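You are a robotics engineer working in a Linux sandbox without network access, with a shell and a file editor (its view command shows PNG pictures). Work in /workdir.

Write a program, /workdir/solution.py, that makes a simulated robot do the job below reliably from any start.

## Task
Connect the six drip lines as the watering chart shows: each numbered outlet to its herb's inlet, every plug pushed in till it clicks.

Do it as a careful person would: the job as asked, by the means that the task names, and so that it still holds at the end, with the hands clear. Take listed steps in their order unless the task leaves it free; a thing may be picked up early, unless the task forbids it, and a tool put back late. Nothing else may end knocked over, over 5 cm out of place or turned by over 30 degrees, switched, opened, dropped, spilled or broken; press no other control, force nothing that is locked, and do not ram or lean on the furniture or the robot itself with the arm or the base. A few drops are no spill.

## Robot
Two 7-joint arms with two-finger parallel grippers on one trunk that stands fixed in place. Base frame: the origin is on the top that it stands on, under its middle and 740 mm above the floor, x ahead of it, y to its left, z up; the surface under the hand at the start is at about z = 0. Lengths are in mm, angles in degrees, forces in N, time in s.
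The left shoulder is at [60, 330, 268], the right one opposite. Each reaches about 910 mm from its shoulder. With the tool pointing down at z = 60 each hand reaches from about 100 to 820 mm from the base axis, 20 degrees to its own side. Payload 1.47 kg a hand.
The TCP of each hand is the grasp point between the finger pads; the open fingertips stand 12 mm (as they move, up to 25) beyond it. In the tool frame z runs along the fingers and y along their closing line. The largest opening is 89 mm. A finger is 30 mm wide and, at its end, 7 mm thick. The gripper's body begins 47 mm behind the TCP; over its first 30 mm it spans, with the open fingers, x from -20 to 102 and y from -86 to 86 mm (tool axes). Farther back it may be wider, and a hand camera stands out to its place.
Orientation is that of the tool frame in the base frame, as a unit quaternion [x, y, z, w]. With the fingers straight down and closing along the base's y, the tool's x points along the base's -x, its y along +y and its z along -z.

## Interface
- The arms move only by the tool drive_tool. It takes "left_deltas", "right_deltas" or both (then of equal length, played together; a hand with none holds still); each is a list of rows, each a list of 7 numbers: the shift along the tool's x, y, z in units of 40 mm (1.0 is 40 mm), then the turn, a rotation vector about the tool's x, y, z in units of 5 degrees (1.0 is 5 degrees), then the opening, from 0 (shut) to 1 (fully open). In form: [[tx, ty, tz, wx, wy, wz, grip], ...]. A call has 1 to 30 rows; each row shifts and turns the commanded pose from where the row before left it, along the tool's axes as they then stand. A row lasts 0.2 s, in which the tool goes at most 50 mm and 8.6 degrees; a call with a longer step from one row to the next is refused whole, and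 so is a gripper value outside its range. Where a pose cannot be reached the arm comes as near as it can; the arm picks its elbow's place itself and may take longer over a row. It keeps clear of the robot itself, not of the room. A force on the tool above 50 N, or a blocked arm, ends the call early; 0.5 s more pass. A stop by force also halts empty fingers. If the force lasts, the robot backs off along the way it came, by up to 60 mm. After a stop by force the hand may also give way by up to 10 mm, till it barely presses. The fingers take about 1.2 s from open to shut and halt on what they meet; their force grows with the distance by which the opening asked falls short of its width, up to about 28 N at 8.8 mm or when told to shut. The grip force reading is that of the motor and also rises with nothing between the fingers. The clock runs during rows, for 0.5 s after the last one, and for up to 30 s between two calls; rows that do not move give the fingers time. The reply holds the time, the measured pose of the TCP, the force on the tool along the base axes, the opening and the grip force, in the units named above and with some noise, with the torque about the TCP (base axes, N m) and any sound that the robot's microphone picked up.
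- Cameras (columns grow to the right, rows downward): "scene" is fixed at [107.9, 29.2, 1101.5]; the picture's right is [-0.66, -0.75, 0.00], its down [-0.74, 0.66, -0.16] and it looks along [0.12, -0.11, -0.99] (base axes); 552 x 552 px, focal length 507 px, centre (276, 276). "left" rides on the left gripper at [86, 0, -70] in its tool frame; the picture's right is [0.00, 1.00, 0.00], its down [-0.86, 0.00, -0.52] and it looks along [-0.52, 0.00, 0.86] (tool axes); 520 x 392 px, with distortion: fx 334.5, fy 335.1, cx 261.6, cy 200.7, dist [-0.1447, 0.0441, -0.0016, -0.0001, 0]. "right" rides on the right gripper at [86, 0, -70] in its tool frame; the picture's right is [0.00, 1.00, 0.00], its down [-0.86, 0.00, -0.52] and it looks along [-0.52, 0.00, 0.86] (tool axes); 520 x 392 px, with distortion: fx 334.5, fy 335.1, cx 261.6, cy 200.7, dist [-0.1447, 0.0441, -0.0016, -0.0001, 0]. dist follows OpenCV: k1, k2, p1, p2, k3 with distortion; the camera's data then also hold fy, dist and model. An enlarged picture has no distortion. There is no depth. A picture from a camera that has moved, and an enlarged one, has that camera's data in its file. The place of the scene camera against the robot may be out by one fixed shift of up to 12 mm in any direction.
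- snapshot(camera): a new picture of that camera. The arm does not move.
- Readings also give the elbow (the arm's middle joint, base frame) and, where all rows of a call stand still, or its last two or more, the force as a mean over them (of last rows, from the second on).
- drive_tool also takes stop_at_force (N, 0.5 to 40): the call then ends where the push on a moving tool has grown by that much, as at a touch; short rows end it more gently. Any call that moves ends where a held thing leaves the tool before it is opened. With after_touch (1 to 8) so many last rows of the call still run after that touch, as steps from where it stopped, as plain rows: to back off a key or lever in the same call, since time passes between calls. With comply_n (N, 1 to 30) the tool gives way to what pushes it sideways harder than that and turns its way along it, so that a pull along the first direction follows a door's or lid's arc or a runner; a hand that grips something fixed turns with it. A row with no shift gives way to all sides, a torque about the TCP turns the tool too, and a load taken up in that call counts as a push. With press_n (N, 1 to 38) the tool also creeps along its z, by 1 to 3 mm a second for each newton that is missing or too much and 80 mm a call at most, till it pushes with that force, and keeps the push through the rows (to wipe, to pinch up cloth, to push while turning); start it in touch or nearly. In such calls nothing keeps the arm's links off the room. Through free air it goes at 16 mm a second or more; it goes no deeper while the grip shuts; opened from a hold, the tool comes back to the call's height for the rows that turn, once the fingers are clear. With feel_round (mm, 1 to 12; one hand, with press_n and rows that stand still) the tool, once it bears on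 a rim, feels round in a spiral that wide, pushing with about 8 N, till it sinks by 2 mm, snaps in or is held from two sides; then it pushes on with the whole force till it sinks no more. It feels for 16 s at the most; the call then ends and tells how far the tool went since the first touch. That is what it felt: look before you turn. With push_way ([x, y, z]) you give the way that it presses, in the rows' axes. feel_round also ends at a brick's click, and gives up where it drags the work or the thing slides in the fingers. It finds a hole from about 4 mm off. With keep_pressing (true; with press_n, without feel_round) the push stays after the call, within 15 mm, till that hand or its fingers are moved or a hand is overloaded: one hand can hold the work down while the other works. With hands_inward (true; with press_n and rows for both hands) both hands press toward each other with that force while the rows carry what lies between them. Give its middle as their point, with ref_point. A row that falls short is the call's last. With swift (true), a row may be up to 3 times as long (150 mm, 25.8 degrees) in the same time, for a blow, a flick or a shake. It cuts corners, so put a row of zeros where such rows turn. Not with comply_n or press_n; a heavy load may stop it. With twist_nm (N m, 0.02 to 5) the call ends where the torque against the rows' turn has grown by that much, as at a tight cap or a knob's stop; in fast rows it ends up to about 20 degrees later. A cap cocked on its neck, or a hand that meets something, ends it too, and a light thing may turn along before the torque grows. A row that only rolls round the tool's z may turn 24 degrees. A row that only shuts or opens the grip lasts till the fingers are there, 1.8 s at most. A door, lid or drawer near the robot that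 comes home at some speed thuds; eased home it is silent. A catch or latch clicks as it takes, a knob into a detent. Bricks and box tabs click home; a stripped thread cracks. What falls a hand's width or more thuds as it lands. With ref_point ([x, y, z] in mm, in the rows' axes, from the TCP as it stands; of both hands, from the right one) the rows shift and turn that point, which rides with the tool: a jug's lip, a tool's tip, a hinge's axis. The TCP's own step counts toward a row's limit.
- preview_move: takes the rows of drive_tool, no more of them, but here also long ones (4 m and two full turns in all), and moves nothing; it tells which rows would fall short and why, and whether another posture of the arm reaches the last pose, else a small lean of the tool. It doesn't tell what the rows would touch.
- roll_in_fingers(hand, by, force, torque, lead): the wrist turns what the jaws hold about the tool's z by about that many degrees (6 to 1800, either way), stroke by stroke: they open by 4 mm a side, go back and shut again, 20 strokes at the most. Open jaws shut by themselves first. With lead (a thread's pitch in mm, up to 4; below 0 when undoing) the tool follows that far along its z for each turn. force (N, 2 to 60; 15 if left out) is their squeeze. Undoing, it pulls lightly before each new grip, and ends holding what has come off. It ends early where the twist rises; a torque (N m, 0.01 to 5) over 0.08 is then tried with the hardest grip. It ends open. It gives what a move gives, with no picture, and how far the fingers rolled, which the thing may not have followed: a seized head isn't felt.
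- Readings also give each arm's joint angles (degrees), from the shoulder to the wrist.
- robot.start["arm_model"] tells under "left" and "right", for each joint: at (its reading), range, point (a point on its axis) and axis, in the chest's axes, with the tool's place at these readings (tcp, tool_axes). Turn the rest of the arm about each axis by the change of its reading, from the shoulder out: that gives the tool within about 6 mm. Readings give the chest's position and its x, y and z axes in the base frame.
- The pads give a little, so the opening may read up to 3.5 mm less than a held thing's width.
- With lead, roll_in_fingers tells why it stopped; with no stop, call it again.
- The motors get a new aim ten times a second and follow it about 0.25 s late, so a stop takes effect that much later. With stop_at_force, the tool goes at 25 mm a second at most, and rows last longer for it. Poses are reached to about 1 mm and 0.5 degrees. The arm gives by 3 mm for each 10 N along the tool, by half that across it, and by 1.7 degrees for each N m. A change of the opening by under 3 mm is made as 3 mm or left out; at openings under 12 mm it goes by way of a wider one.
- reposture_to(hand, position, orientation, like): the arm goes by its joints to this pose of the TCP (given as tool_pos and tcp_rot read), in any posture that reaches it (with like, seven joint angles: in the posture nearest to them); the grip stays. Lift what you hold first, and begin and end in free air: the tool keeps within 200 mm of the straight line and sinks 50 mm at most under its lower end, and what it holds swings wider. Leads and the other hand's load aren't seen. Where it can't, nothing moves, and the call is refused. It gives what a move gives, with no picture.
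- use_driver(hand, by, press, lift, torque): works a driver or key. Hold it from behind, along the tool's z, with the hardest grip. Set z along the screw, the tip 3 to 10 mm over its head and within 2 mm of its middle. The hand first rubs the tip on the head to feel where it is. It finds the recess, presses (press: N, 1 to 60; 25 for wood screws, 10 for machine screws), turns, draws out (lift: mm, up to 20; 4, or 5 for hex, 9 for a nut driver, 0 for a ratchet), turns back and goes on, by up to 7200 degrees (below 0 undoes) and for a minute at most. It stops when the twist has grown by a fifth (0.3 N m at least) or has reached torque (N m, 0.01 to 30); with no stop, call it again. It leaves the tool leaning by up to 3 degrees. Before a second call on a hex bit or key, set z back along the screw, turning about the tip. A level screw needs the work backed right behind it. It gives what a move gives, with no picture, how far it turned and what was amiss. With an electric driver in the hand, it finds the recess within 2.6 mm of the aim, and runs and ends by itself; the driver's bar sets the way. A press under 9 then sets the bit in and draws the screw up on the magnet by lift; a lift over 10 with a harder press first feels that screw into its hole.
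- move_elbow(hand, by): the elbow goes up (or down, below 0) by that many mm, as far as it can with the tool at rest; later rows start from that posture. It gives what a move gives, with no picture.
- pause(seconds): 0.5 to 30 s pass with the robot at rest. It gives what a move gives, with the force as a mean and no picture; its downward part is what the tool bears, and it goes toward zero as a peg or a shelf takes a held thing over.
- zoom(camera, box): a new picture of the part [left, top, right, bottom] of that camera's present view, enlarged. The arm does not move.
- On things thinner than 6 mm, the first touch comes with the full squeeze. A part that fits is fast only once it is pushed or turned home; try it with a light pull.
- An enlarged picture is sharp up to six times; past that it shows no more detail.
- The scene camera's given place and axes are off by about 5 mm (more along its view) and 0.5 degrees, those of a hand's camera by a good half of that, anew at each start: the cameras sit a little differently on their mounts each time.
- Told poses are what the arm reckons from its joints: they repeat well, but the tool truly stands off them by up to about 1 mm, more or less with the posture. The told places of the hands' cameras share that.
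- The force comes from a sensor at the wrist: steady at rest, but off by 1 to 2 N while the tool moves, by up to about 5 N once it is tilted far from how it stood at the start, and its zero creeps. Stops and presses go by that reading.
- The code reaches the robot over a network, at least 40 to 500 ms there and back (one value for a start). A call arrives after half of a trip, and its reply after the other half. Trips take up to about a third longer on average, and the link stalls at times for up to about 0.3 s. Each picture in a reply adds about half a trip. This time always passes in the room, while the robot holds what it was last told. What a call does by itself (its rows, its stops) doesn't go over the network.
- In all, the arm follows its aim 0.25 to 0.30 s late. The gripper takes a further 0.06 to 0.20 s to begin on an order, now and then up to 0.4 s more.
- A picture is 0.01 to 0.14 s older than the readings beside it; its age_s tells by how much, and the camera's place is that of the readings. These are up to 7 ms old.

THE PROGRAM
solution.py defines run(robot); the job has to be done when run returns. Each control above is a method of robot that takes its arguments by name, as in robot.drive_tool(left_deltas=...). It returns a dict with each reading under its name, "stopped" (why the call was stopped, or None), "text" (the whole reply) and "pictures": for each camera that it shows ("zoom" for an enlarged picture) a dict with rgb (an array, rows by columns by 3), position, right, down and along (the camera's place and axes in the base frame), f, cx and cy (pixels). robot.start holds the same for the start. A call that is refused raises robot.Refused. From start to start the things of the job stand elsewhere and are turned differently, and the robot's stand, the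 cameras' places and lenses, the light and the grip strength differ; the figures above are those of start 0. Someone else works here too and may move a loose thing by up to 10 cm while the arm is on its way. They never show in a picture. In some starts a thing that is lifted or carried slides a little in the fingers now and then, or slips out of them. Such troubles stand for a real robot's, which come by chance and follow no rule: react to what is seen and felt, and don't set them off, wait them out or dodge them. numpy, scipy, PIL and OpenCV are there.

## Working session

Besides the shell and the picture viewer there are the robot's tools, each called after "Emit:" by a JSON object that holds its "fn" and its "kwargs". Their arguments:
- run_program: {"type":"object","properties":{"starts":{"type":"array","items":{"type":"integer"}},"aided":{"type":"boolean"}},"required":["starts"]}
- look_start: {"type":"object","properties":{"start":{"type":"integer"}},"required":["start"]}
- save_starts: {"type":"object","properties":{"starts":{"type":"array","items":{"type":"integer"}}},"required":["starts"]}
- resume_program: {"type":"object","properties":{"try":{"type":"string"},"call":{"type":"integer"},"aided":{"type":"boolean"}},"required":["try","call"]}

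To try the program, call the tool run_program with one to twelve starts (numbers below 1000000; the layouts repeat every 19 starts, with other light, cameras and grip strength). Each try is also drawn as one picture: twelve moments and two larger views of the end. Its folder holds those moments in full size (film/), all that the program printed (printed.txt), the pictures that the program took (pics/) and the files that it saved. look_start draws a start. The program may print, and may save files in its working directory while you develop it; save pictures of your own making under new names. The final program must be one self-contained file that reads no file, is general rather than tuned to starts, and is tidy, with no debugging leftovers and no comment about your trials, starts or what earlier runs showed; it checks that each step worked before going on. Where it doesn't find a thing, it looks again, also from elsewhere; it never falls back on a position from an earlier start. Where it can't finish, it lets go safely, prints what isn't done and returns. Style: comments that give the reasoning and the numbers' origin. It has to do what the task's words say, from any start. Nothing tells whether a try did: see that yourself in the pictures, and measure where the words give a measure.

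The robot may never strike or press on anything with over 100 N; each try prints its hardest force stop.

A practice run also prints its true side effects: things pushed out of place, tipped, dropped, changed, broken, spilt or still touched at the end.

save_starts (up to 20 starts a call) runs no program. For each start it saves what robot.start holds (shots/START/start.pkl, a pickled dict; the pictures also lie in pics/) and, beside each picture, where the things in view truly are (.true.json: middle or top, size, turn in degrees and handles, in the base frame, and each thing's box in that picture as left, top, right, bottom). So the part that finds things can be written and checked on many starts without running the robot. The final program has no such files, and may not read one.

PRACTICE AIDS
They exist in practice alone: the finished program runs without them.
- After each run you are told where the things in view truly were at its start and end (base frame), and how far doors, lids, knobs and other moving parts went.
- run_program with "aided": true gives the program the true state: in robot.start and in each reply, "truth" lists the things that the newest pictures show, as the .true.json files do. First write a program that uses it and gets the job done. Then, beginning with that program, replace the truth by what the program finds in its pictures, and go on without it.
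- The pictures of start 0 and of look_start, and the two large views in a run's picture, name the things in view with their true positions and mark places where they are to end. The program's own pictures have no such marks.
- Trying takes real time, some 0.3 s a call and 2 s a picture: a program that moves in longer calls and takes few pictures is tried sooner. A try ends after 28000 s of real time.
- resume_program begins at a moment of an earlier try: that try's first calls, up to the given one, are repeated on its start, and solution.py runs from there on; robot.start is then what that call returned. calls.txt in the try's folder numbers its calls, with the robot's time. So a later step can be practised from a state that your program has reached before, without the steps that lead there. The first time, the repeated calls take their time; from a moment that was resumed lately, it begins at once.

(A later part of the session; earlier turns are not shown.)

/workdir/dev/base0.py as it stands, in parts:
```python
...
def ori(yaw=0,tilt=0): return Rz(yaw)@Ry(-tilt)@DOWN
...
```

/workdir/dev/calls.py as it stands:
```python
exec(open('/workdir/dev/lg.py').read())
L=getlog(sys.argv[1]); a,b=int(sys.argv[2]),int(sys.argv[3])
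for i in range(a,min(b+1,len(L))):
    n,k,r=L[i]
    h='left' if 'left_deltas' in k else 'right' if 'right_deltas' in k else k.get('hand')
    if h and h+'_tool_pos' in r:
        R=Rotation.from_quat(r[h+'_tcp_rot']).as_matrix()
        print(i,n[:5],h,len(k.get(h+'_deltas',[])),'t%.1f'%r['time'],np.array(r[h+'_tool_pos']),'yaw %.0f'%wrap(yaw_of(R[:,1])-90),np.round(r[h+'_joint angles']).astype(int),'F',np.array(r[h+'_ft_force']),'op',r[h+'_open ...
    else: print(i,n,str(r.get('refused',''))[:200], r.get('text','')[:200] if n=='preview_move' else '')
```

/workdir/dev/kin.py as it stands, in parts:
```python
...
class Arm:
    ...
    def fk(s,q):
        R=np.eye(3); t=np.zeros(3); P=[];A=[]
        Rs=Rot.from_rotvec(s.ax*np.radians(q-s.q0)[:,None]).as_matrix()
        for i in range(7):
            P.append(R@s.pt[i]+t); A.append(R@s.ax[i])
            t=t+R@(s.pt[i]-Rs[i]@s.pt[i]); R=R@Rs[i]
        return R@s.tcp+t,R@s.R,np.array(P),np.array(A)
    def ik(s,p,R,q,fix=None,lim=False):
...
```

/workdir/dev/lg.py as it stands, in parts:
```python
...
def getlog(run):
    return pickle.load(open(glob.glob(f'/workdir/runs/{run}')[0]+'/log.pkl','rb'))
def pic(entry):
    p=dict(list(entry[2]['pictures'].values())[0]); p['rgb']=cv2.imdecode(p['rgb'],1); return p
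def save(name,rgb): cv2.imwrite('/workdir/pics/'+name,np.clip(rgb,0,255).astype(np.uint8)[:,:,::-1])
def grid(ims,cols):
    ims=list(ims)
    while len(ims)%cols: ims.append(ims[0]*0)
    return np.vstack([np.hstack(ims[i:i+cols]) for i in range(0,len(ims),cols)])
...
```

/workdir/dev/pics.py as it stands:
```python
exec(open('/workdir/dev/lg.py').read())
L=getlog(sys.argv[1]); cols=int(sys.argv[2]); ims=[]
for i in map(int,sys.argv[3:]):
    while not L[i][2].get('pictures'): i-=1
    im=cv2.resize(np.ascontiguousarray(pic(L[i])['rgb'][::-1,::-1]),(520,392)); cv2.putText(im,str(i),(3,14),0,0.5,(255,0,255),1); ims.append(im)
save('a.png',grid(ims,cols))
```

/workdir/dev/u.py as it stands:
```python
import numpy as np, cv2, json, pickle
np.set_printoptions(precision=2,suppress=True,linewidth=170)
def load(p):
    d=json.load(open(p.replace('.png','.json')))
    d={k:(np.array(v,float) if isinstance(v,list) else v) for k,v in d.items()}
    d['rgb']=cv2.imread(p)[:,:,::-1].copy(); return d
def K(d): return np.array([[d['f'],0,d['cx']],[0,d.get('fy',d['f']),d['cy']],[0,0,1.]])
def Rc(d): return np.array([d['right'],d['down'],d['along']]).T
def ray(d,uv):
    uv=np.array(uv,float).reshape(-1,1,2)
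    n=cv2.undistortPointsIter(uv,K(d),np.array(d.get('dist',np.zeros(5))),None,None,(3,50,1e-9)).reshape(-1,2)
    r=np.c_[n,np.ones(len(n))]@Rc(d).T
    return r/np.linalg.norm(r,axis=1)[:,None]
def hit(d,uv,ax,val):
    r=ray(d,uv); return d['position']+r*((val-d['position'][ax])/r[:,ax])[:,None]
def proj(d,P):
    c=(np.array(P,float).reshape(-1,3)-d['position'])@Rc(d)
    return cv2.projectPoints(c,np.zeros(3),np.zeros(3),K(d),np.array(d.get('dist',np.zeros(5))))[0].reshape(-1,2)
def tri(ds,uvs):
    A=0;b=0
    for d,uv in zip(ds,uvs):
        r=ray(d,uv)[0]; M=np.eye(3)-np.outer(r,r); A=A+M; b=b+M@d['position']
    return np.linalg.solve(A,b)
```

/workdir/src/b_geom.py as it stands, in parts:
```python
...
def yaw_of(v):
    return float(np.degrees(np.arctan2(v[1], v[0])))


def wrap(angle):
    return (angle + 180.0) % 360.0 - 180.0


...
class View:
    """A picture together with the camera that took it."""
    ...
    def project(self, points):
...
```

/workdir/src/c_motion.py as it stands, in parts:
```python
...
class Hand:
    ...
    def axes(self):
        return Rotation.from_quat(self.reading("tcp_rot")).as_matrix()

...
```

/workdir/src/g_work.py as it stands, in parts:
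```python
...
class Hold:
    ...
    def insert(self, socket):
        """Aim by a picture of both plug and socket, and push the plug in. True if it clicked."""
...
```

View /workdir/pics/a.png

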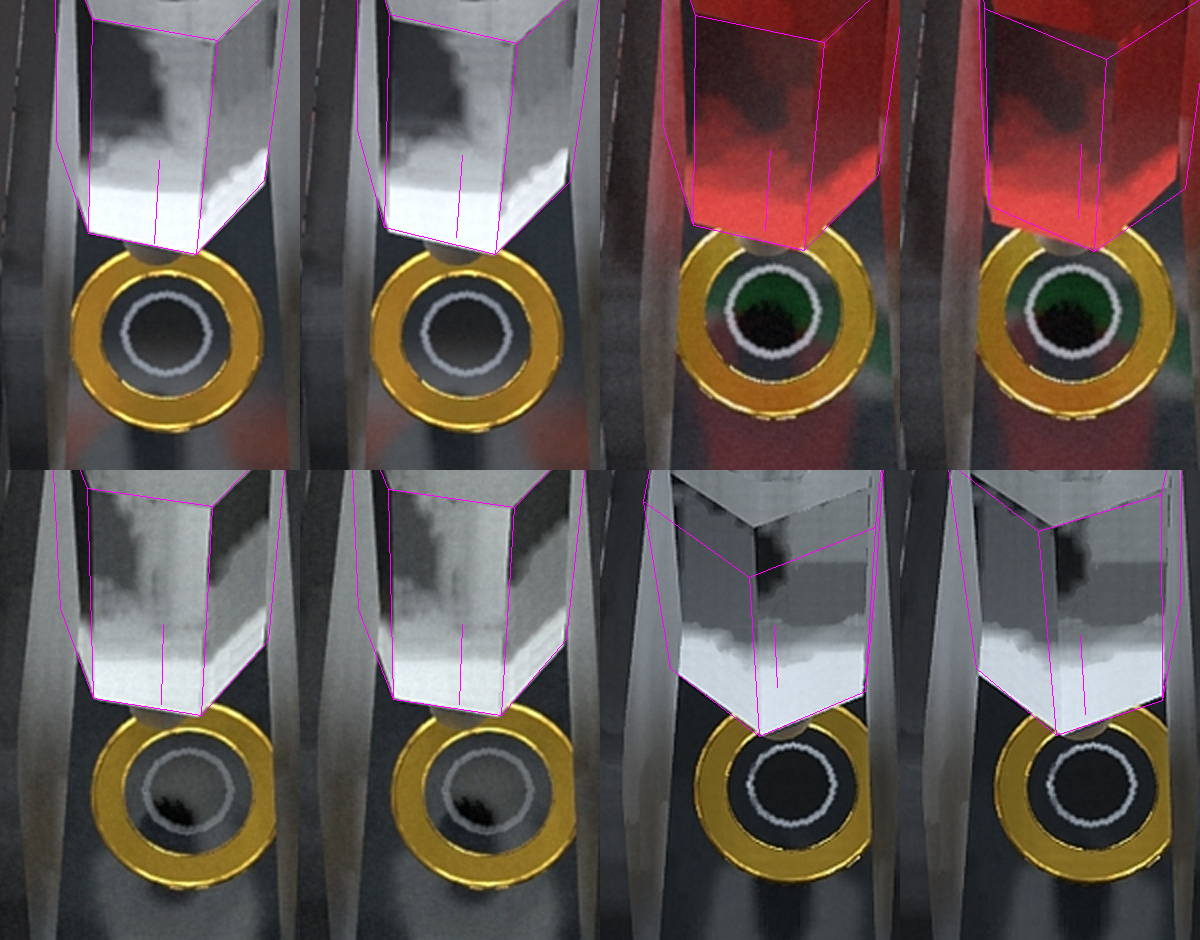

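```bash
cd /workdir && cat > dev/joints.py <<'E'
exec(open('/workdir/dev/lg.py').read())
L=getlog(sys.argv[1]); h=sys.argv[2]; last=None; a,b=map(int,sys.argv[3:5])
for i,(n,k,r) in enumerate(L):
    if h+'_joint angles' in r and a<=i<=b:
        q=np.array(r[h+'_joint angles']); R=Rotation.from_quat(r[h+'_tcp_rot']).as_matrix()
        if last is None or abs(q-last).max()>25: print(i,np.int_(r[h+'_tool_pos']),'%.0f'%wrap(yaw_of(R[:,1])-90),np.int_(q),np.int_(r[h+'_elbow'])); last=q
E
python3 dev/joints.py 016_start0 left 34 230; echo; python3 dev/joints.py 016_start6 left 24 120; grep -h shut runs/016*/printed.txt
```

```text
34 [344 221 113] 88 [ 22 -20   0 158  -4  44 -67] [  9 352 560]
44 [345 -66  49] 90 [ 38  25  18 115 -17  50 -20] [181 210 510]
46 [ 344 -105   84] 0 [ 28  21  32 119 -30  41 -97] [177 235 525]
66 [279 499 302] 90 [ -17  -42  -14  139   -9   81 -117] [-94 294 520]
81 [289 157 385] 90 [  1 -48   5 135  35  89 -83] [-123  330  502]
84 [282 500 299] 90 [ -17  -41  -14  139   -9   81 -117] [-90 295 521]
148 [289 157 384] 90 [  2 -48   5 135  34  88 -83] [-123  331  502]
151 [286 199 113] 96 [ -4 -38  39 164  26  52 -73] [-85 285 524]
157 [292 158  29] 92 [-26 -11  70 160   6  31 -50] [ 48 269 559]
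161 [292 -67  48] 92 [-69 -31 128 120  25  51 -45] [ 35 145 500]
163 [ 343 -179   83] 0 [ -86  -33  146  105   12   42 -123] [ 78 132 489]
179 [281 500 300] 90 [-141   68  137  135  -39  102  -80] [-118  519  413]
216 [289 157 384] 90 [-117   58  153  138    0   74  -47] [-24 541 461]
219 [279 501 300] 90 [-140   68  137  135  -39  103  -80] [-118  521  411]

25 [289 358 385] 90 [ 54 -73 -40 128 -13 100 -61] [-70 568 390]
28 [280 500 299] 90 [ 44 -72 -42 134 -42 107 -75] [-107  543  391]
33 [355 397 114] 88 [ 60 -62 -69 154 -61  76 -55] [-18 572 420]
43 [357 132  49] 90 [131 -41 -94 142 -59  61  -8] [230 443 484]
45 [344  92  84] 0 [125 -55 -81 148 -74  66 -85] [240 495 438]
74 [279 500 300] 90 [ 55 -82 -41 132 -47 117 -67] [-71 585 344]
[42] shut 15.6 [0.4 0.2 3.7] None
[100] shut 14.9 [2.6 0.6 4.4] None
[159] shut 14.4 [-0.1  0.   0.9] None
[194] shut 15.6 [-3.   0.2  7.8] None
[41] shut 15.6 [0.4 0.7 4. ] None
[86] shut 15.2 [-1.8 -0.3  5.7] None
[116] shut 14.5 [ 0.1 -0.9  3.8] None
[172] shut 15.2 [ 0.5 -0.6  4.4] None
[227] shut 16.1 [ 0.5 -0.5  5.3] None
```

```bash
cd /workdir && python3 dev/calls.py 016_start6 1 24 | cut -c1-90 | grep -v snap; python3 dev/pics.py 016_start6 3 15 24 7; cp pics/a.png pics/b.png; python3 -c "
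import cv2,numpy as np,glob
f=sorted(glob.glob('runs/016_start6/film/*'));print(f[-3:])
a=[cv2.resize(cv2.imread(x),(520,520)) for x in (f[-1],'shots/2/pics/000_scene.png','shots/15/pics/000_scene.png')]
cv2.imwrite('pics/a.png',np.vstack([cv2.imread('pics/b.png'),np.hstack(a)]))"
```

```text
3 drive left 2 t1.5 [339.6 296.2 320.3] yaw 0 [  77  -61  -40  132  -34  100 -132] F [ 0.1
4 drive right 6 t3.4 [339.1 -66.1 319.5] yaw 0 [  32  -19    9  121    3   78 -139] F [ 0.
5 drive left 16 t7.3 [280.2 500.4 299.7] yaw 90 [ 35 -66 -42 136 -38 100 -83] F [ 0.1  0. 
6 drive right 14 t10.9 [ 361.3 -483.   196.9] yaw -33 [  -5  -43  -23  163  -30   39 -151]
8 drive right 8 t13.4 [ 348.2 -358.6  196.8] yaw -12 [  14  -59  -20  171  -30   48 -150] 
10 drive right 8 t15.9 [ 346.4 -225.1  198.4] yaw -0 [  30  -50   -5  168  -20   44 -142] 
12 drive right 8 t18.4 [346.2 -70.6 197.3] yaw 0 [  35  -24   13  151  -17   39 -120] F [-
14 drive right 18 t23.2 [ 279.1 -500.5  299.6] yaw -90 [  -8  -44  -21  139  -14   83 -112
15 drive left 14 t26.7 [362.  482.8 197.7] yaw 33 [  44  -78  -55  157  -72   81 -120] F [
17 drive left 8 t29.2 [348.5 360.1 199. ] yaw 13 [  50  -80  -45  166  -62   77 -125] F [-
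19 drive left 8 t31.7 [346.6 224.6 197.9] yaw -0 [  67  -61  -38  164  -55   63 -116] F [ 
21 drive left 8 t34.2 [347.3  70.5 198.2] yaw 0 [  84  -28  -33  148  -43   50 -100] F [ 0
23 drive left 10 t44.8 [300.2  38.6 374.8] yaw 0 [ 86 -35 -10 134 -46  76 -93] F [-0.1  0.
['runs/016_start6/film/09_307s.png', 'runs/016_start6/film/10_378s.png', 'runs/016_start6/film/11_449s.png']
```

View /workdir/pics/a.png

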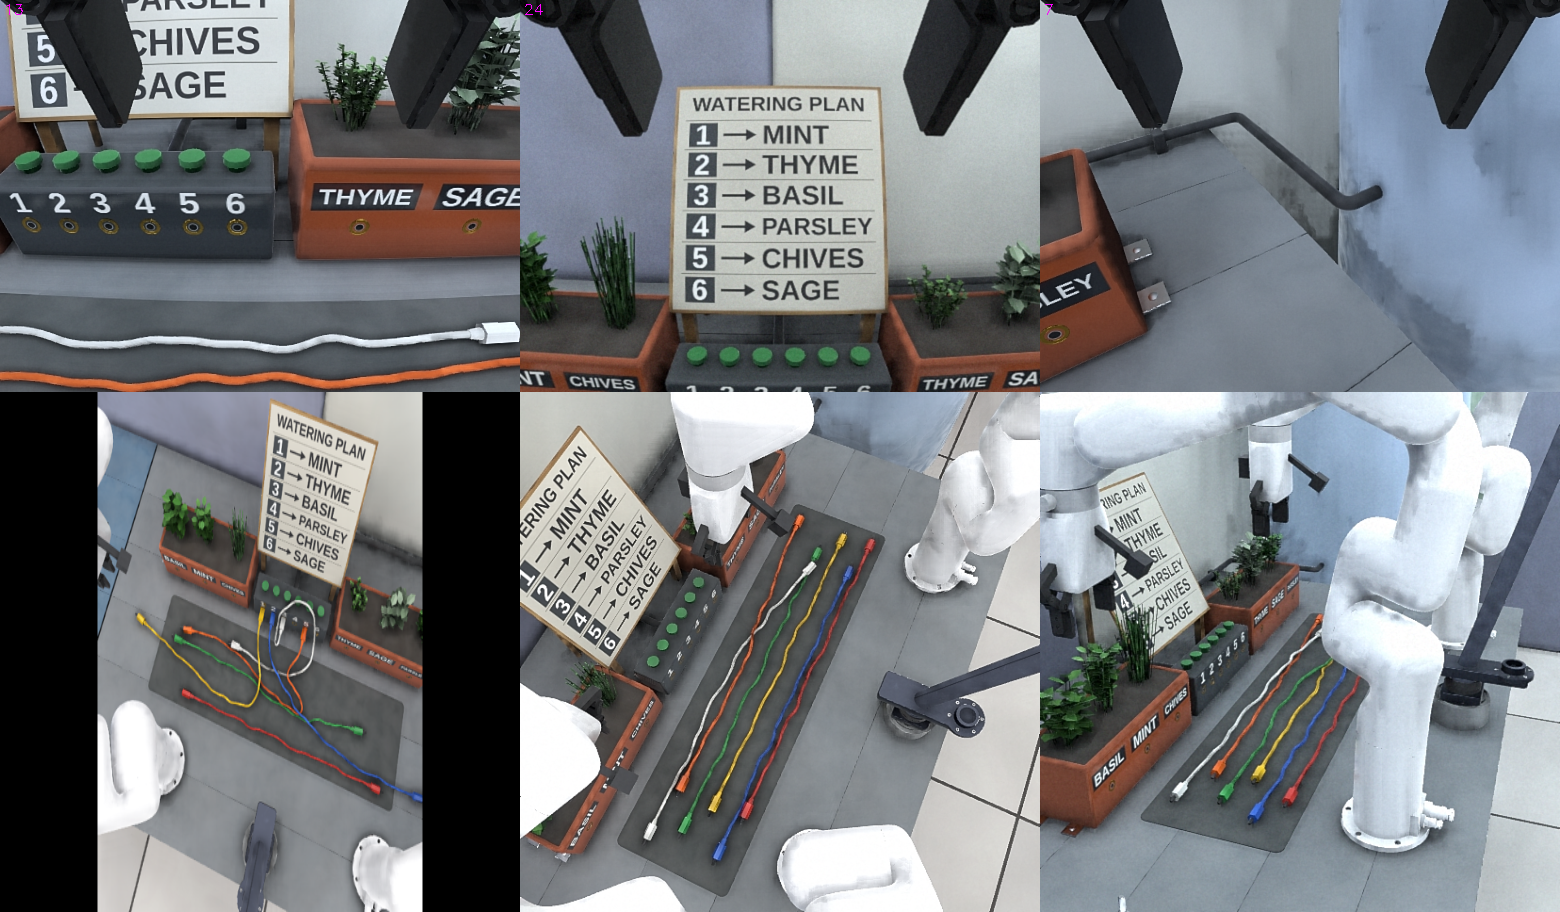

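```bash
cd /workdir && cat > /tmp/t.py <<'E'
exec(open('/workdir/dev/lg.py').read())
import json
C={}
for s in range(19):
    d=pickle.load(open(f'shots/{s}/start.pkl','rb'))
    print(s,np.int_(d['pictures']['scene']['position']),np.int_(d['right_tool_pos']),np.int_(d['right_joint angles']),np.int_(d['left_tool_pos']),np.int_(d['left_joint angles']))
ims=[]
def draw(v,c,bx=365,by=-900,R=280):
    im=np.ascontiguousarray(v.rgb,np.uint8); a=np.radians(np.arange(0,360,3))
    for z,col in ((-740,(255,0,0)),(0,(0,255,0)),(300,(255,0,255)),(600,(255,255,0))):
        P=np.stack([bx+R*np.cos(a),c+by+R*np.sin(a),0*a+z],1); P=P[(P-v.eye)@v.axes[:,2]>50]
        for u in v.project(P): cv2.circle(im,(int(u[0]),int(u[1])),1,col,-1)
    return cv2.resize(im,(520,400))
for s,cam,c in ((15,'scene',35),(2,'scene',40),(0,'right',-152),(0,'scene',-152),(11,'scene',45)):
    d=pickle.load(open(f'shots/{s}/start.pkl','rb')); ims.append(draw(View(d['pictures'][cam]),c))
ims.append(draw(View(pic(getlog('016_start6')[7])),39))
save('a.png',grid(ims,3))
E
python3 /tmp/t.py
```

```text
0 [ 107   29 1101] [ 118 -726  236] [-79 -13  -1 129   0  63  98] [500  13 304] [  13   13   25   88   -6   78 -140]
1 [ -83 -126 1014] [ 421 -192  277] [  80  -29  -49  125  -22   75 -138] [432 165 253] [  39  -13  -14  126   -3   66 -153]
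2 [ 123  338 1018] [388 -51 307] [  36   -9    3  114    0   75 -140] [411 340 303] [  60  -39  -45  126  -27   84 -155]
3 [  78 -474 1108] [ 114 -727  321] [-80 -15  -1 117   0  77  97] [461 -33 265] [  30   13   13   94   -3   72 -135]
4 [ 119  138 1056] [ 514 -111  236] [   4    6   22  107   -2   65 -152] [402 229 281] [  81  -41  -49  129  -30   81 -135]
5 [  58  -79 1118] [ 114 -726  321] [-79 -15  -2 117   0  77  98] [389  35 336] [  32   -7    8  107    0   80 -139]
6 [  35    0 1052] [458 -65 230] [  28    1    4  114    0   63 -146] [355 296 337] [  79  -57  -40  127  -34  100 -133]
7 [  31  122 1048] [460 -46 251] [  28    3    7  109    0   67 -144] [365 283 316] [  78  -55  -43  129  -34   95 -133]
8 [ -24  103 1021] [ 418 -197  281] [  80  -30  -48  125  -23   76 -138] [429 172 242] [  38  -13  -14  128   -3   64 -153]
9 [   5 -103 1045] [ 425 -275  315] [  85  -46  -53  121  -35   91 -137] [454  89 269] [  28   -2    2  113    0   69 -148]
10 [  -3 -282 1133] [ 174 -714  316] [-70 -15  -2 118   0  76 107] [453  92 235] [  27   -2    3  118    0   64 -149]
11 [ 15 751 728] [462 -13 270] [  29    6    9  101   -1   71 -140] [503 434 319] [-56  -6  40 107   4  77 163]
12 [ -16  126 1019] [ 438 -148  283] [  83  -19  -50  119  -15   73 -141] [355 164 319] [  61  -30  -24  127  -12   81 -138]
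13 [  -7  357 1360] [500  -6 234] [  15   15   23   97   -6   68 -139] [518 384 231] [  92  -46  -78  114  -45   80 -152]
14 [ -38   -6 1031] [ 420 -193  241] [  81  -29  -52  130  -24   69 -138] [375 112 334] [  60  -20  -21  118   -7   80 -138]
15 [ -86 1142  670] [385 -72 299] [  40  -12   -2  118    0   74 -141] [480 382 283] [-53 -14  42 118  10  72 164]
16 [  98  -58 1066] [ 415 -203  246] [  80  -31  -51  131  -25   71 -138] [377 104 313] [  44  -17   -7  120   -2   76 -142]
17 [  57   15 1055] [ 420 -193  270] [  80  -29  -49  126  -23   74 -138] [373 117 340] [  60  -21  -21  117   -7   82 -138]
18 [  47   79 1074] [ 114 -726  257] [-81 -14   0 126   0  67  98] [497  27 327] [  14   11   23   87   -4   82 -142]
```

View /workdir/pics/a.png

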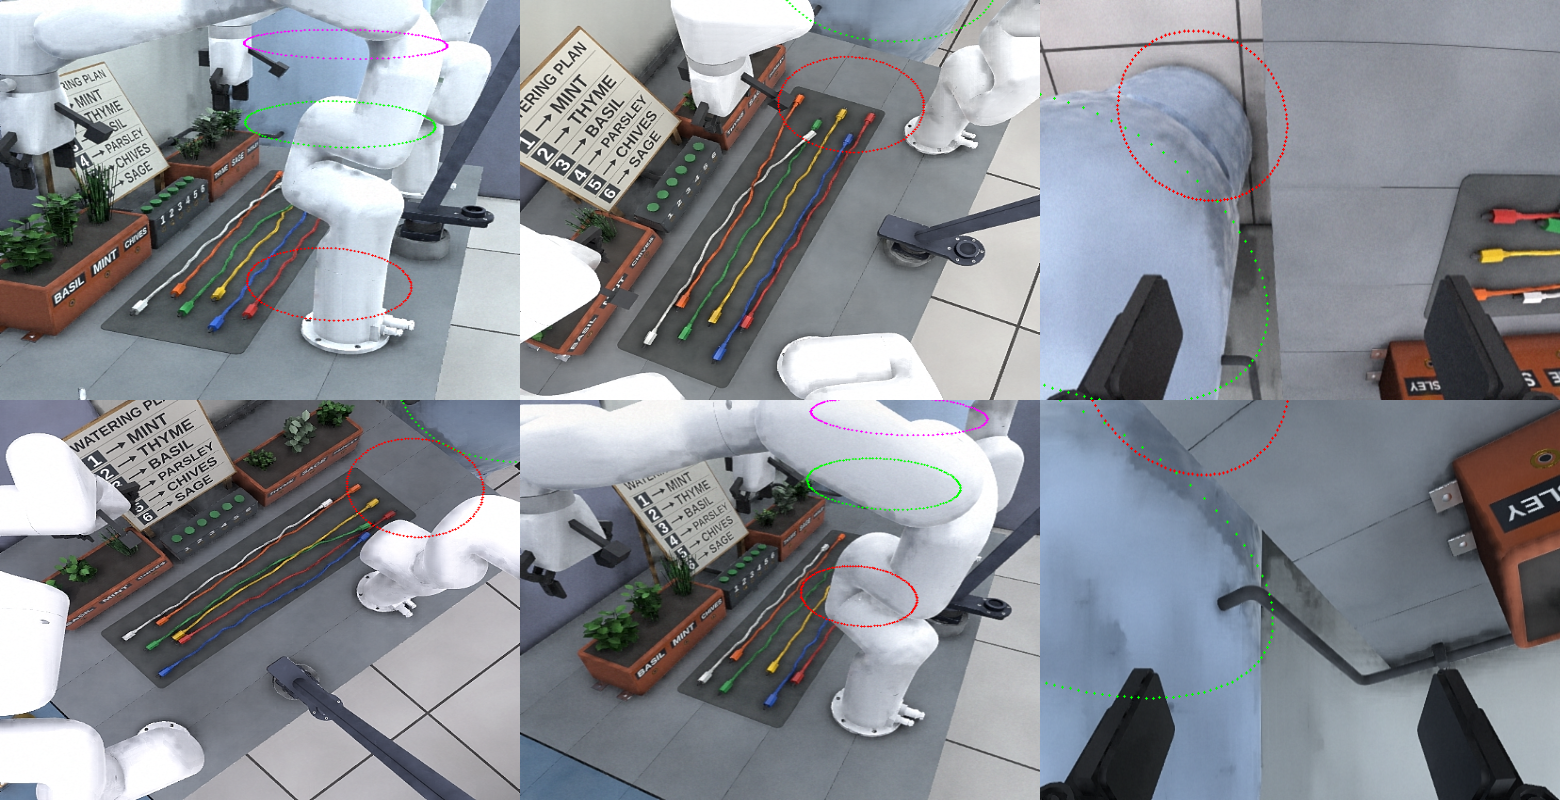

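```bash
cd /workdir/dev && cat > /tmp/t.py <<'E'
import sys; sys.path.insert(0,'/workdir/dev')
from kin import *
d=pickle.load(open('../shots/1/start.pkl','rb'))
a=Arm(d['arm_model']['left'],np.array(d['chest position']))
P=np.array([280,400,330.]); R=ori(90,0)
starts=[[-17,-40,0,139,0,81,-108],[52,-20,-54,116,164,-77,94],[-120,68,137,135,-39,102,-60],[-91,93,142,131,-52,129,-38],[75,-82,-41,132,-47,117,-47],[80,-45,-58,120,143,-89,124],[-70,-60,50,135,40,100,-150]]
Q=[a.ik(P,R,q,2) for q in starts]
for q in Q: print(q.round(), a.fk(q)[2][[3,4,5,6]].round().tolist())
for hub in ([20,0,-30,75,80,0,-10],[20,0,-30,85,80,10,-10],[15,0,-20,80,90,0,0]):
  hub=np.array(hub,float); print('hub',hub,a.fk(hub)[0].round())
  for q in Q:
    h=hub.copy(); s=((q[0]-q[2])-(h[0]-h[2]))/2; h[0]+=s; h[2]-=s
    pts=[];T=[]
    for t in np.linspace(0,1,21):
        p,Rr,J,_=a.fk(q+(h-q)*t); T.append(p)
        pts+=[p+Rr@c for c in ([0,0,25],[110,0,-60],[0,62,-50],[0,-62,-50],[-55,0,-77])]
    pts=np.array(pts); print('   ',q[:3].round(),'min',pts.min(0).round(),'max',pts.max(0).round(),np.array(T)[[5,10,15]].round().tolist())
E
python3 /tmp/t.py
```

```text
[ -18.  -49.    0.  139.   -0.   90. -108.] [[-119.0, 273.0, 499.0], [208.0, 377.0, 577.0], [208.0, 377.0, 577.0], [280.0, 400.0, 480.0]]Traceback (most recent call last):
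  File "/tmp/t.py", line 8, in <module>
    for q in Q: print(q.round(), a.fk(q)[2][[3,4,5,6]].round().tolist())
                      ^^^^^^^
AttributeError: 'NoneType' object has no attribute 'round'
```

```bash
cd /workdir/dev && sed -i 's/a.ik(P,R,q,2)/a.ik(P,R,q)/' /tmp/t.py && python3 /tmp/t.py
```

```text
[ -17.  -49.   -0.  139.   -0.   90. -108.] [[-119.0, 274.0, 499.0], [208.0, 377.0, 577.0], [208.0, 377.0, 577.0], [280.0, 400.0, 480.0]]
[ 46. -30. -40. 120. 161. -83. 102.] [[8.0, 433.0, 543.0], [354.0, 384.0, 577.0], [354.0, 384.0, 577.0], [280.0, 400.0, 480.0]]
[-124.   71.  147.  136.  -33.  109.  -58.] [[-65.0, 563.0, 405.0], [215.0, 440.0, 577.0], [215.0, 440.0, 577.0], [280.0, 400.0, 480.0]]
[-93.  90. 149. 132. -42. 130. -33.] [[71.0, 624.0, 313.0], [238.0, 464.0, 577.0], [238.0, 464.0, 577.0], [280.0, 400.0, 480.0]]
[ 73. -82. -34. 134. -39. 120. -45.] [[4.0, 610.0, 354.0], [227.0, 454.0, 577.0], [227.0, 454.0, 577.0], [280.0, 400.0, 480.0]]
[ 74. -47. -47. 123. 148. -93. 126.] [[43.0, 522.0, 495.0], [341.0, 355.0, 577.0], [341.0, 355.0, 577.0], [280.0, 400.0, 480.0]]
[ -78.  -64.   30.  137.   28.  102. -147.] [[34.0, 87.0, 438.0], [239.0, 336.0, 577.0], [239.0, 336.0, 577.0], [280.0, 400.0, 480.0]]
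hub [ 20.   0. -30.  75.  80.   0. -10.] [636. 508. 801.]
    [-17. -49.  -0.] min [218. 279. 305.] max [660. 598. 855.] [[444.0, 367.0, 457.0], [559.0, 369.0, 615.0], [617.0, 422.0, 747.0]]
    [ 46. -30. -40.] min [218. 290. 305.] max [660. 640. 845.] [[422.0, 500.0, 383.0], [530.0, 577.0, 518.0], [596.0, 581.0, 680.0]]
    [-124.   71.  147.] min [218. 248. 305.] max [662. 598. 845.] [[384.0, 303.0, 450.0], [522.0, 308.0, 607.0], [618.0, 404.0, 740.0]]
    [-93.  90. 149.] min [218. 200. 305.] max [671. 598. 845.] [[318.0, 264.0, 450.0], [468.0, 227.0, 606.0], [619.0, 347.0, 733.0]]
    [ 73. -82. -34.] min [218. 228. 305.] max [666. 598. 845.] [[351.0, 280.0, 448.0], [498.0, 267.0, 605.0], [620.0, 378.0, 736.0]]
    [ 74. -47. -47.] min [218. 290. 305.] max [660. 636. 845.] [[435.0, 461.0, 373.0], [549.0, 545.0, 499.0], [606.0, 572.0, 668.0]]
    [-78. -64.  30.] min [218. 290. 305.] max [664. 598. 856.] [[454.0, 411.0, 435.0], [583.0, 391.0, 581.0], [635.0, 411.0, 727.0]]
hub [ 20.   0. -30.  85.  80.  10. -10.] [687. 473. 696.]
    [-17. -49.  -0.] min [218. 276. 305.] max [711. 575. 765.] [[432.0, 361.0, 428.0], [554.0, 356.0, 550.0], [637.0, 397.0, 653.0]]
    [ 46. -30. -40.] min [218. 290. 305.] max [712. 621. 751.] [[427.0, 494.0, 368.0], [546.0, 560.0, 484.0], [630.0, 551.0, 618.0]]
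    [-124.   71.  147.] min [218. 238. 305.] max [712. 575. 751.] [[369.0, 296.0, 426.0], [506.0, 279.0, 549.0], [630.0, 357.0, 651.0]]
    [-93.  90. 149.] min [218. 178. 305.] max [712. 575. 751.] [[302.0, 262.0, 429.0], [441.0, 200.0, 555.0], [621.0, 292.0, 648.0]]
    [ 73. -82. -34.] min [218. 214. 305.] max [712. 575. 751.] [[335.0, 275.0, 426.0], [476.0, 237.0, 550.0], [627.0, 326.0, 649.0]]
    [ 74. -47. -47.] min [218. 290. 305.] max [712. 610. 751.] [[439.0, 452.0, 360.0], [564.0, 521.0, 469.0], [640.0, 534.0, 608.0]]
    [-78. -64.  30.] min [218. 290. 305.] max [711. 575. 764.] [[442.0, 409.0, 409.0], [573.0, 393.0, 519.0], [651.0, 404.0, 633.0]]
hub [ 15.   0. -20.  80.  90.   0.   0.] [670. 460. 740.]
    [-17. -49.  -0.] min [218. 270. 305.] max [695. 564. 799.] [[445.0, 350.0, 449.0], [564.0, 339.0, 596.0], [633.0, 383.0, 711.0]]
    [ 46. -30. -40.] min [218. 290. 305.] max [695. 588. 792.] [[421.0, 480.0, 372.0], [538.0, 539.0, 486.0], [619.0, 534.0, 628.0]]
    [-124.   71.  147.] min [218. 235. 305.] max [695. 564. 795.] [[375.0, 284.0, 447.0], [514.0, 269.0, 599.0], [627.0, 354.0, 713.0]]
    [-93.  90. 149.] min [218. 168. 305.] max [696. 564. 794.] [[303.0, 250.0, 450.0], [447.0, 191.0, 605.0], [620.0, 293.0, 712.0]]
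    [ 73. -82. -34.] min [218. 203. 305.] max [695. 564. 795.] [[339.0, 263.0, 447.0], [483.0, 229.0, 601.0], [625.0, 325.0, 712.0]]
    [ 74. -47. -47.] min [218. 290. 305.] max [695. 581. 792.] [[430.0, 442.0, 364.0], [552.0, 503.0, 470.0], [627.0, 521.0, 618.0]]
    [-78. -64.  30.] min [218. 290. 305.] max [695. 564. 796.] [[460.0, 399.0, 425.0], [591.0, 368.0, 560.0], [651.0, 380.0, 690.0]]
```

```bash
cd /workdir/dev && cat > /tmp/t.py <<'E'
import sys; sys.path.insert(0,'/workdir/dev')
from kin import *
d=pickle.load(open('../shots/1/start.pkl','rb'))
a=Arm(d['arm_model']['left'],np.array(d['chest position']))
P=np.array([280,400,330.]); R=ori(90,0)
def path(q,h):
    q=np.array(q,float);h=np.array(h,float);pts=[];T=[]
    for t in np.linspace(0,1,21):
        p,Rr,J,_=a.fk(q+(h-q)*t); T.append(p)
        pts+=[p+Rr@c for c in ([0,0,25],[110,0,-60],[0,62,-50],[0,-62,-50],[-55,0,-77])]
    pts=np.array(pts); print('   ',q[:3].round(),'min',pts.min(0).round(),'max',pts.max(0).round(),np.array(T)[[5,10,15,20]].round().tolist())
N=a.ik(P,R,[15,-50,-20,139,-15,90,-90],2); F=a.ik(P,R,[46,-30,-40,120,161,-83,102]); print(N.round(),F.round(),a.fk(N)[2][3].round())
for hub in ([20,-48,-25,135,75,0,0],[25,-50,-25,135,75,0,0]):
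    path(N,hub); path(F,hub)
for q,U,G in (([-124,71,147,136,-33,109,-58],[-16,0,0,88,0,92,-106],N),([-93,90,149,132,-42,130,-33],[-16,0,0,88,0,92,-106],N),([102,64,-150,137,28,102,-147],[-16,0,0,88,0,92,-106],N),([-106,47,133,123,148,-93,126],[-16,0,0,88,170,-85,74],F)):
    U=np.array(U,float); h=U.copy(); s=((q[0]-q[2])-(h[0]-h[2]))/2; h[0]+=s; h[2]-=s
    path(q,h); path(U,G)
print()
for q,G in (([-124,71,147,136,-33,109,-58],N),([-93,90,149,132,-42,130,-33],N),([102,64,-150,137,28,102,-147],N),([-106,47,133,123,148,-93,126],F)):
    U=G.copy(); U[1]=0; U[3]=85; h=U.copy(); s=((q[0]-q[2])-(h[0]-h[2]))/2; h[0]+=s; h[2]-=s
    path(q,h); path(U,G)
E
python3 /tmp/t.py
```

```text
[ 17. -54. -20. 138. -16.  94. -86.] [ 46. -30. -40. 120. 161. -83. 102.] [-133.  410.  480.]
    [ 17. -54. -20.] min [218. 253. 305.] max [514. 600. 652.] [[370.0, 317.0, 395.0], [441.0, 308.0, 496.0], [483.0, 379.0, 570.0], [486.0, 488.0, 571.0]]
    [ 46. -30. -40.] min [218. 290. 299.] max [512. 613. 633.] [[367.0, 486.0, 336.0], [440.0, 544.0, 406.0], [480.0, 545.0, 501.0], [486.0, 488.0, 571.0]]
    [ 17. -54. -20.] min [218. 247. 305.] max [514. 571. 660.] [[369.0, 311.0, 397.0], [436.0, 292.0, 502.0], [478.0, 354.0, 580.0], [488.0, 455.0, 583.0]]
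    [ 46. -30. -40.] min [218. 290. 300.] max [518. 588. 643.] [[370.0, 480.0, 338.0], [447.0, 529.0, 409.0], [488.0, 520.0, 509.0], [488.0, 455.0, 583.0]]
    [-124.   71.  147.] min [217. 286. 303.] max [572. 514. 481.] [[318.0, 397.0, 357.0], [374.0, 407.0, 380.0], [440.0, 429.0, 395.0], [510.0, 459.0, 404.0]]
    [-16.   0.   0.] min [218. 290. 305.] max [572. 514. 494.] [[445.0, 436.0, 414.0], [381.0, 423.0, 405.0], [325.0, 413.0, 376.0], [280.0, 400.0, 330.0]]
    [-93.  90. 149.] min [217. 263. 304.] max [572. 514. 481.] [[301.0, 375.0, 361.0], [355.0, 367.0, 379.0], [432.0, 395.0, 389.0], [510.0, 459.0, 404.0]]
    [-16.   0.   0.] min [218. 290. 305.] max [572. 514. 494.] [[445.0, 436.0, 414.0], [381.0, 423.0, 405.0], [325.0, 413.0, 376.0], [280.0, 400.0, 330.0]]
    [ 102.   64. -150.] min [218. 291. 305.] max [572. 514. 481.] [[321.0, 417.0, 360.0], [376.0, 434.0, 383.0], [441.0, 447.0, 398.0], [510.0, 459.0, 404.0]]
    [-16.   0.   0.] min [218. 290. 305.] max [572. 514. 494.] [[445.0, 436.0, 414.0], [381.0, 423.0, 405.0], [325.0, 413.0, 376.0], [280.0, 400.0, 330.0]]
    [-106.   47.  133.] min [218. 291. 304.] max [440. 506. 486.] [[299.0, 409.0, 346.0], [324.0, 423.0, 362.0], [352.0, 443.0, 380.0], [381.0, 468.0, 400.0]]
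    [-16.   0.   0.] min [218. 290. 305.] max [439. 506. 488.] [[353.0, 441.0, 401.0], [325.0, 424.0, 390.0], [300.0, 413.0, 366.0], [280.0, 400.0, 330.0]]

    [-124.   71.  147.] min [217. 286. 303.] max [585. 460. 522.] [[327.0, 403.0, 366.0], [386.0, 410.0, 397.0], [453.0, 417.0, 420.0], [524.0, 420.0, 433.0]]
    [ 17.   0. -20.] min [218. 290. 305.] max [585. 470. 522.] [[457.0, 427.0, 427.0], [392.0, 425.0, 406.0], [332.0, 416.0, 373.0], [280.0, 400.0, 330.0]]
    [-93.  90. 149.] min [217. 261. 304.] max [585. 453. 522.] [[313.0, 380.0, 369.0], [371.0, 372.0, 395.0], [445.0, 387.0, 413.0], [524.0, 420.0, 433.0]]
    [ 17.   0. -20.] min [218. 290. 305.] max [585. 470. 522.] [[457.0, 427.0, 427.0], [392.0, 425.0, 406.0], [332.0, 416.0, 373.0], [280.0, 400.0, 330.0]]
    [ 102.   64. -150.] min [218. 291. 305.] max [585. 465. 522.] [[316.0, 415.0, 361.0], [373.0, 425.0, 390.0], [446.0, 426.0, 414.0], [524.0, 420.0, 433.0]]
    [ 17.   0. -20.] min [218. 290. 305.] max [585. 470. 522.] [[457.0, 427.0, 427.0], [392.0, 425.0, 406.0], [332.0, 416.0, 373.0], [280.0, 400.0, 330.0]]
    [-106.   47.  133.] min [218. 251. 304.] max [476. 456. 511.] [[311.0, 396.0, 356.0], [347.0, 390.0, 380.0], [386.0, 383.0, 403.0], [427.0, 373.0, 425.0]]
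    [ 46.   0. -40.] min [218. 251. 305.] max [476. 455. 511.] [[392.0, 388.0, 404.0], [355.0, 396.0, 381.0], [318.0, 400.0, 356.0], [280.0, 400.0, 330.0]]
```

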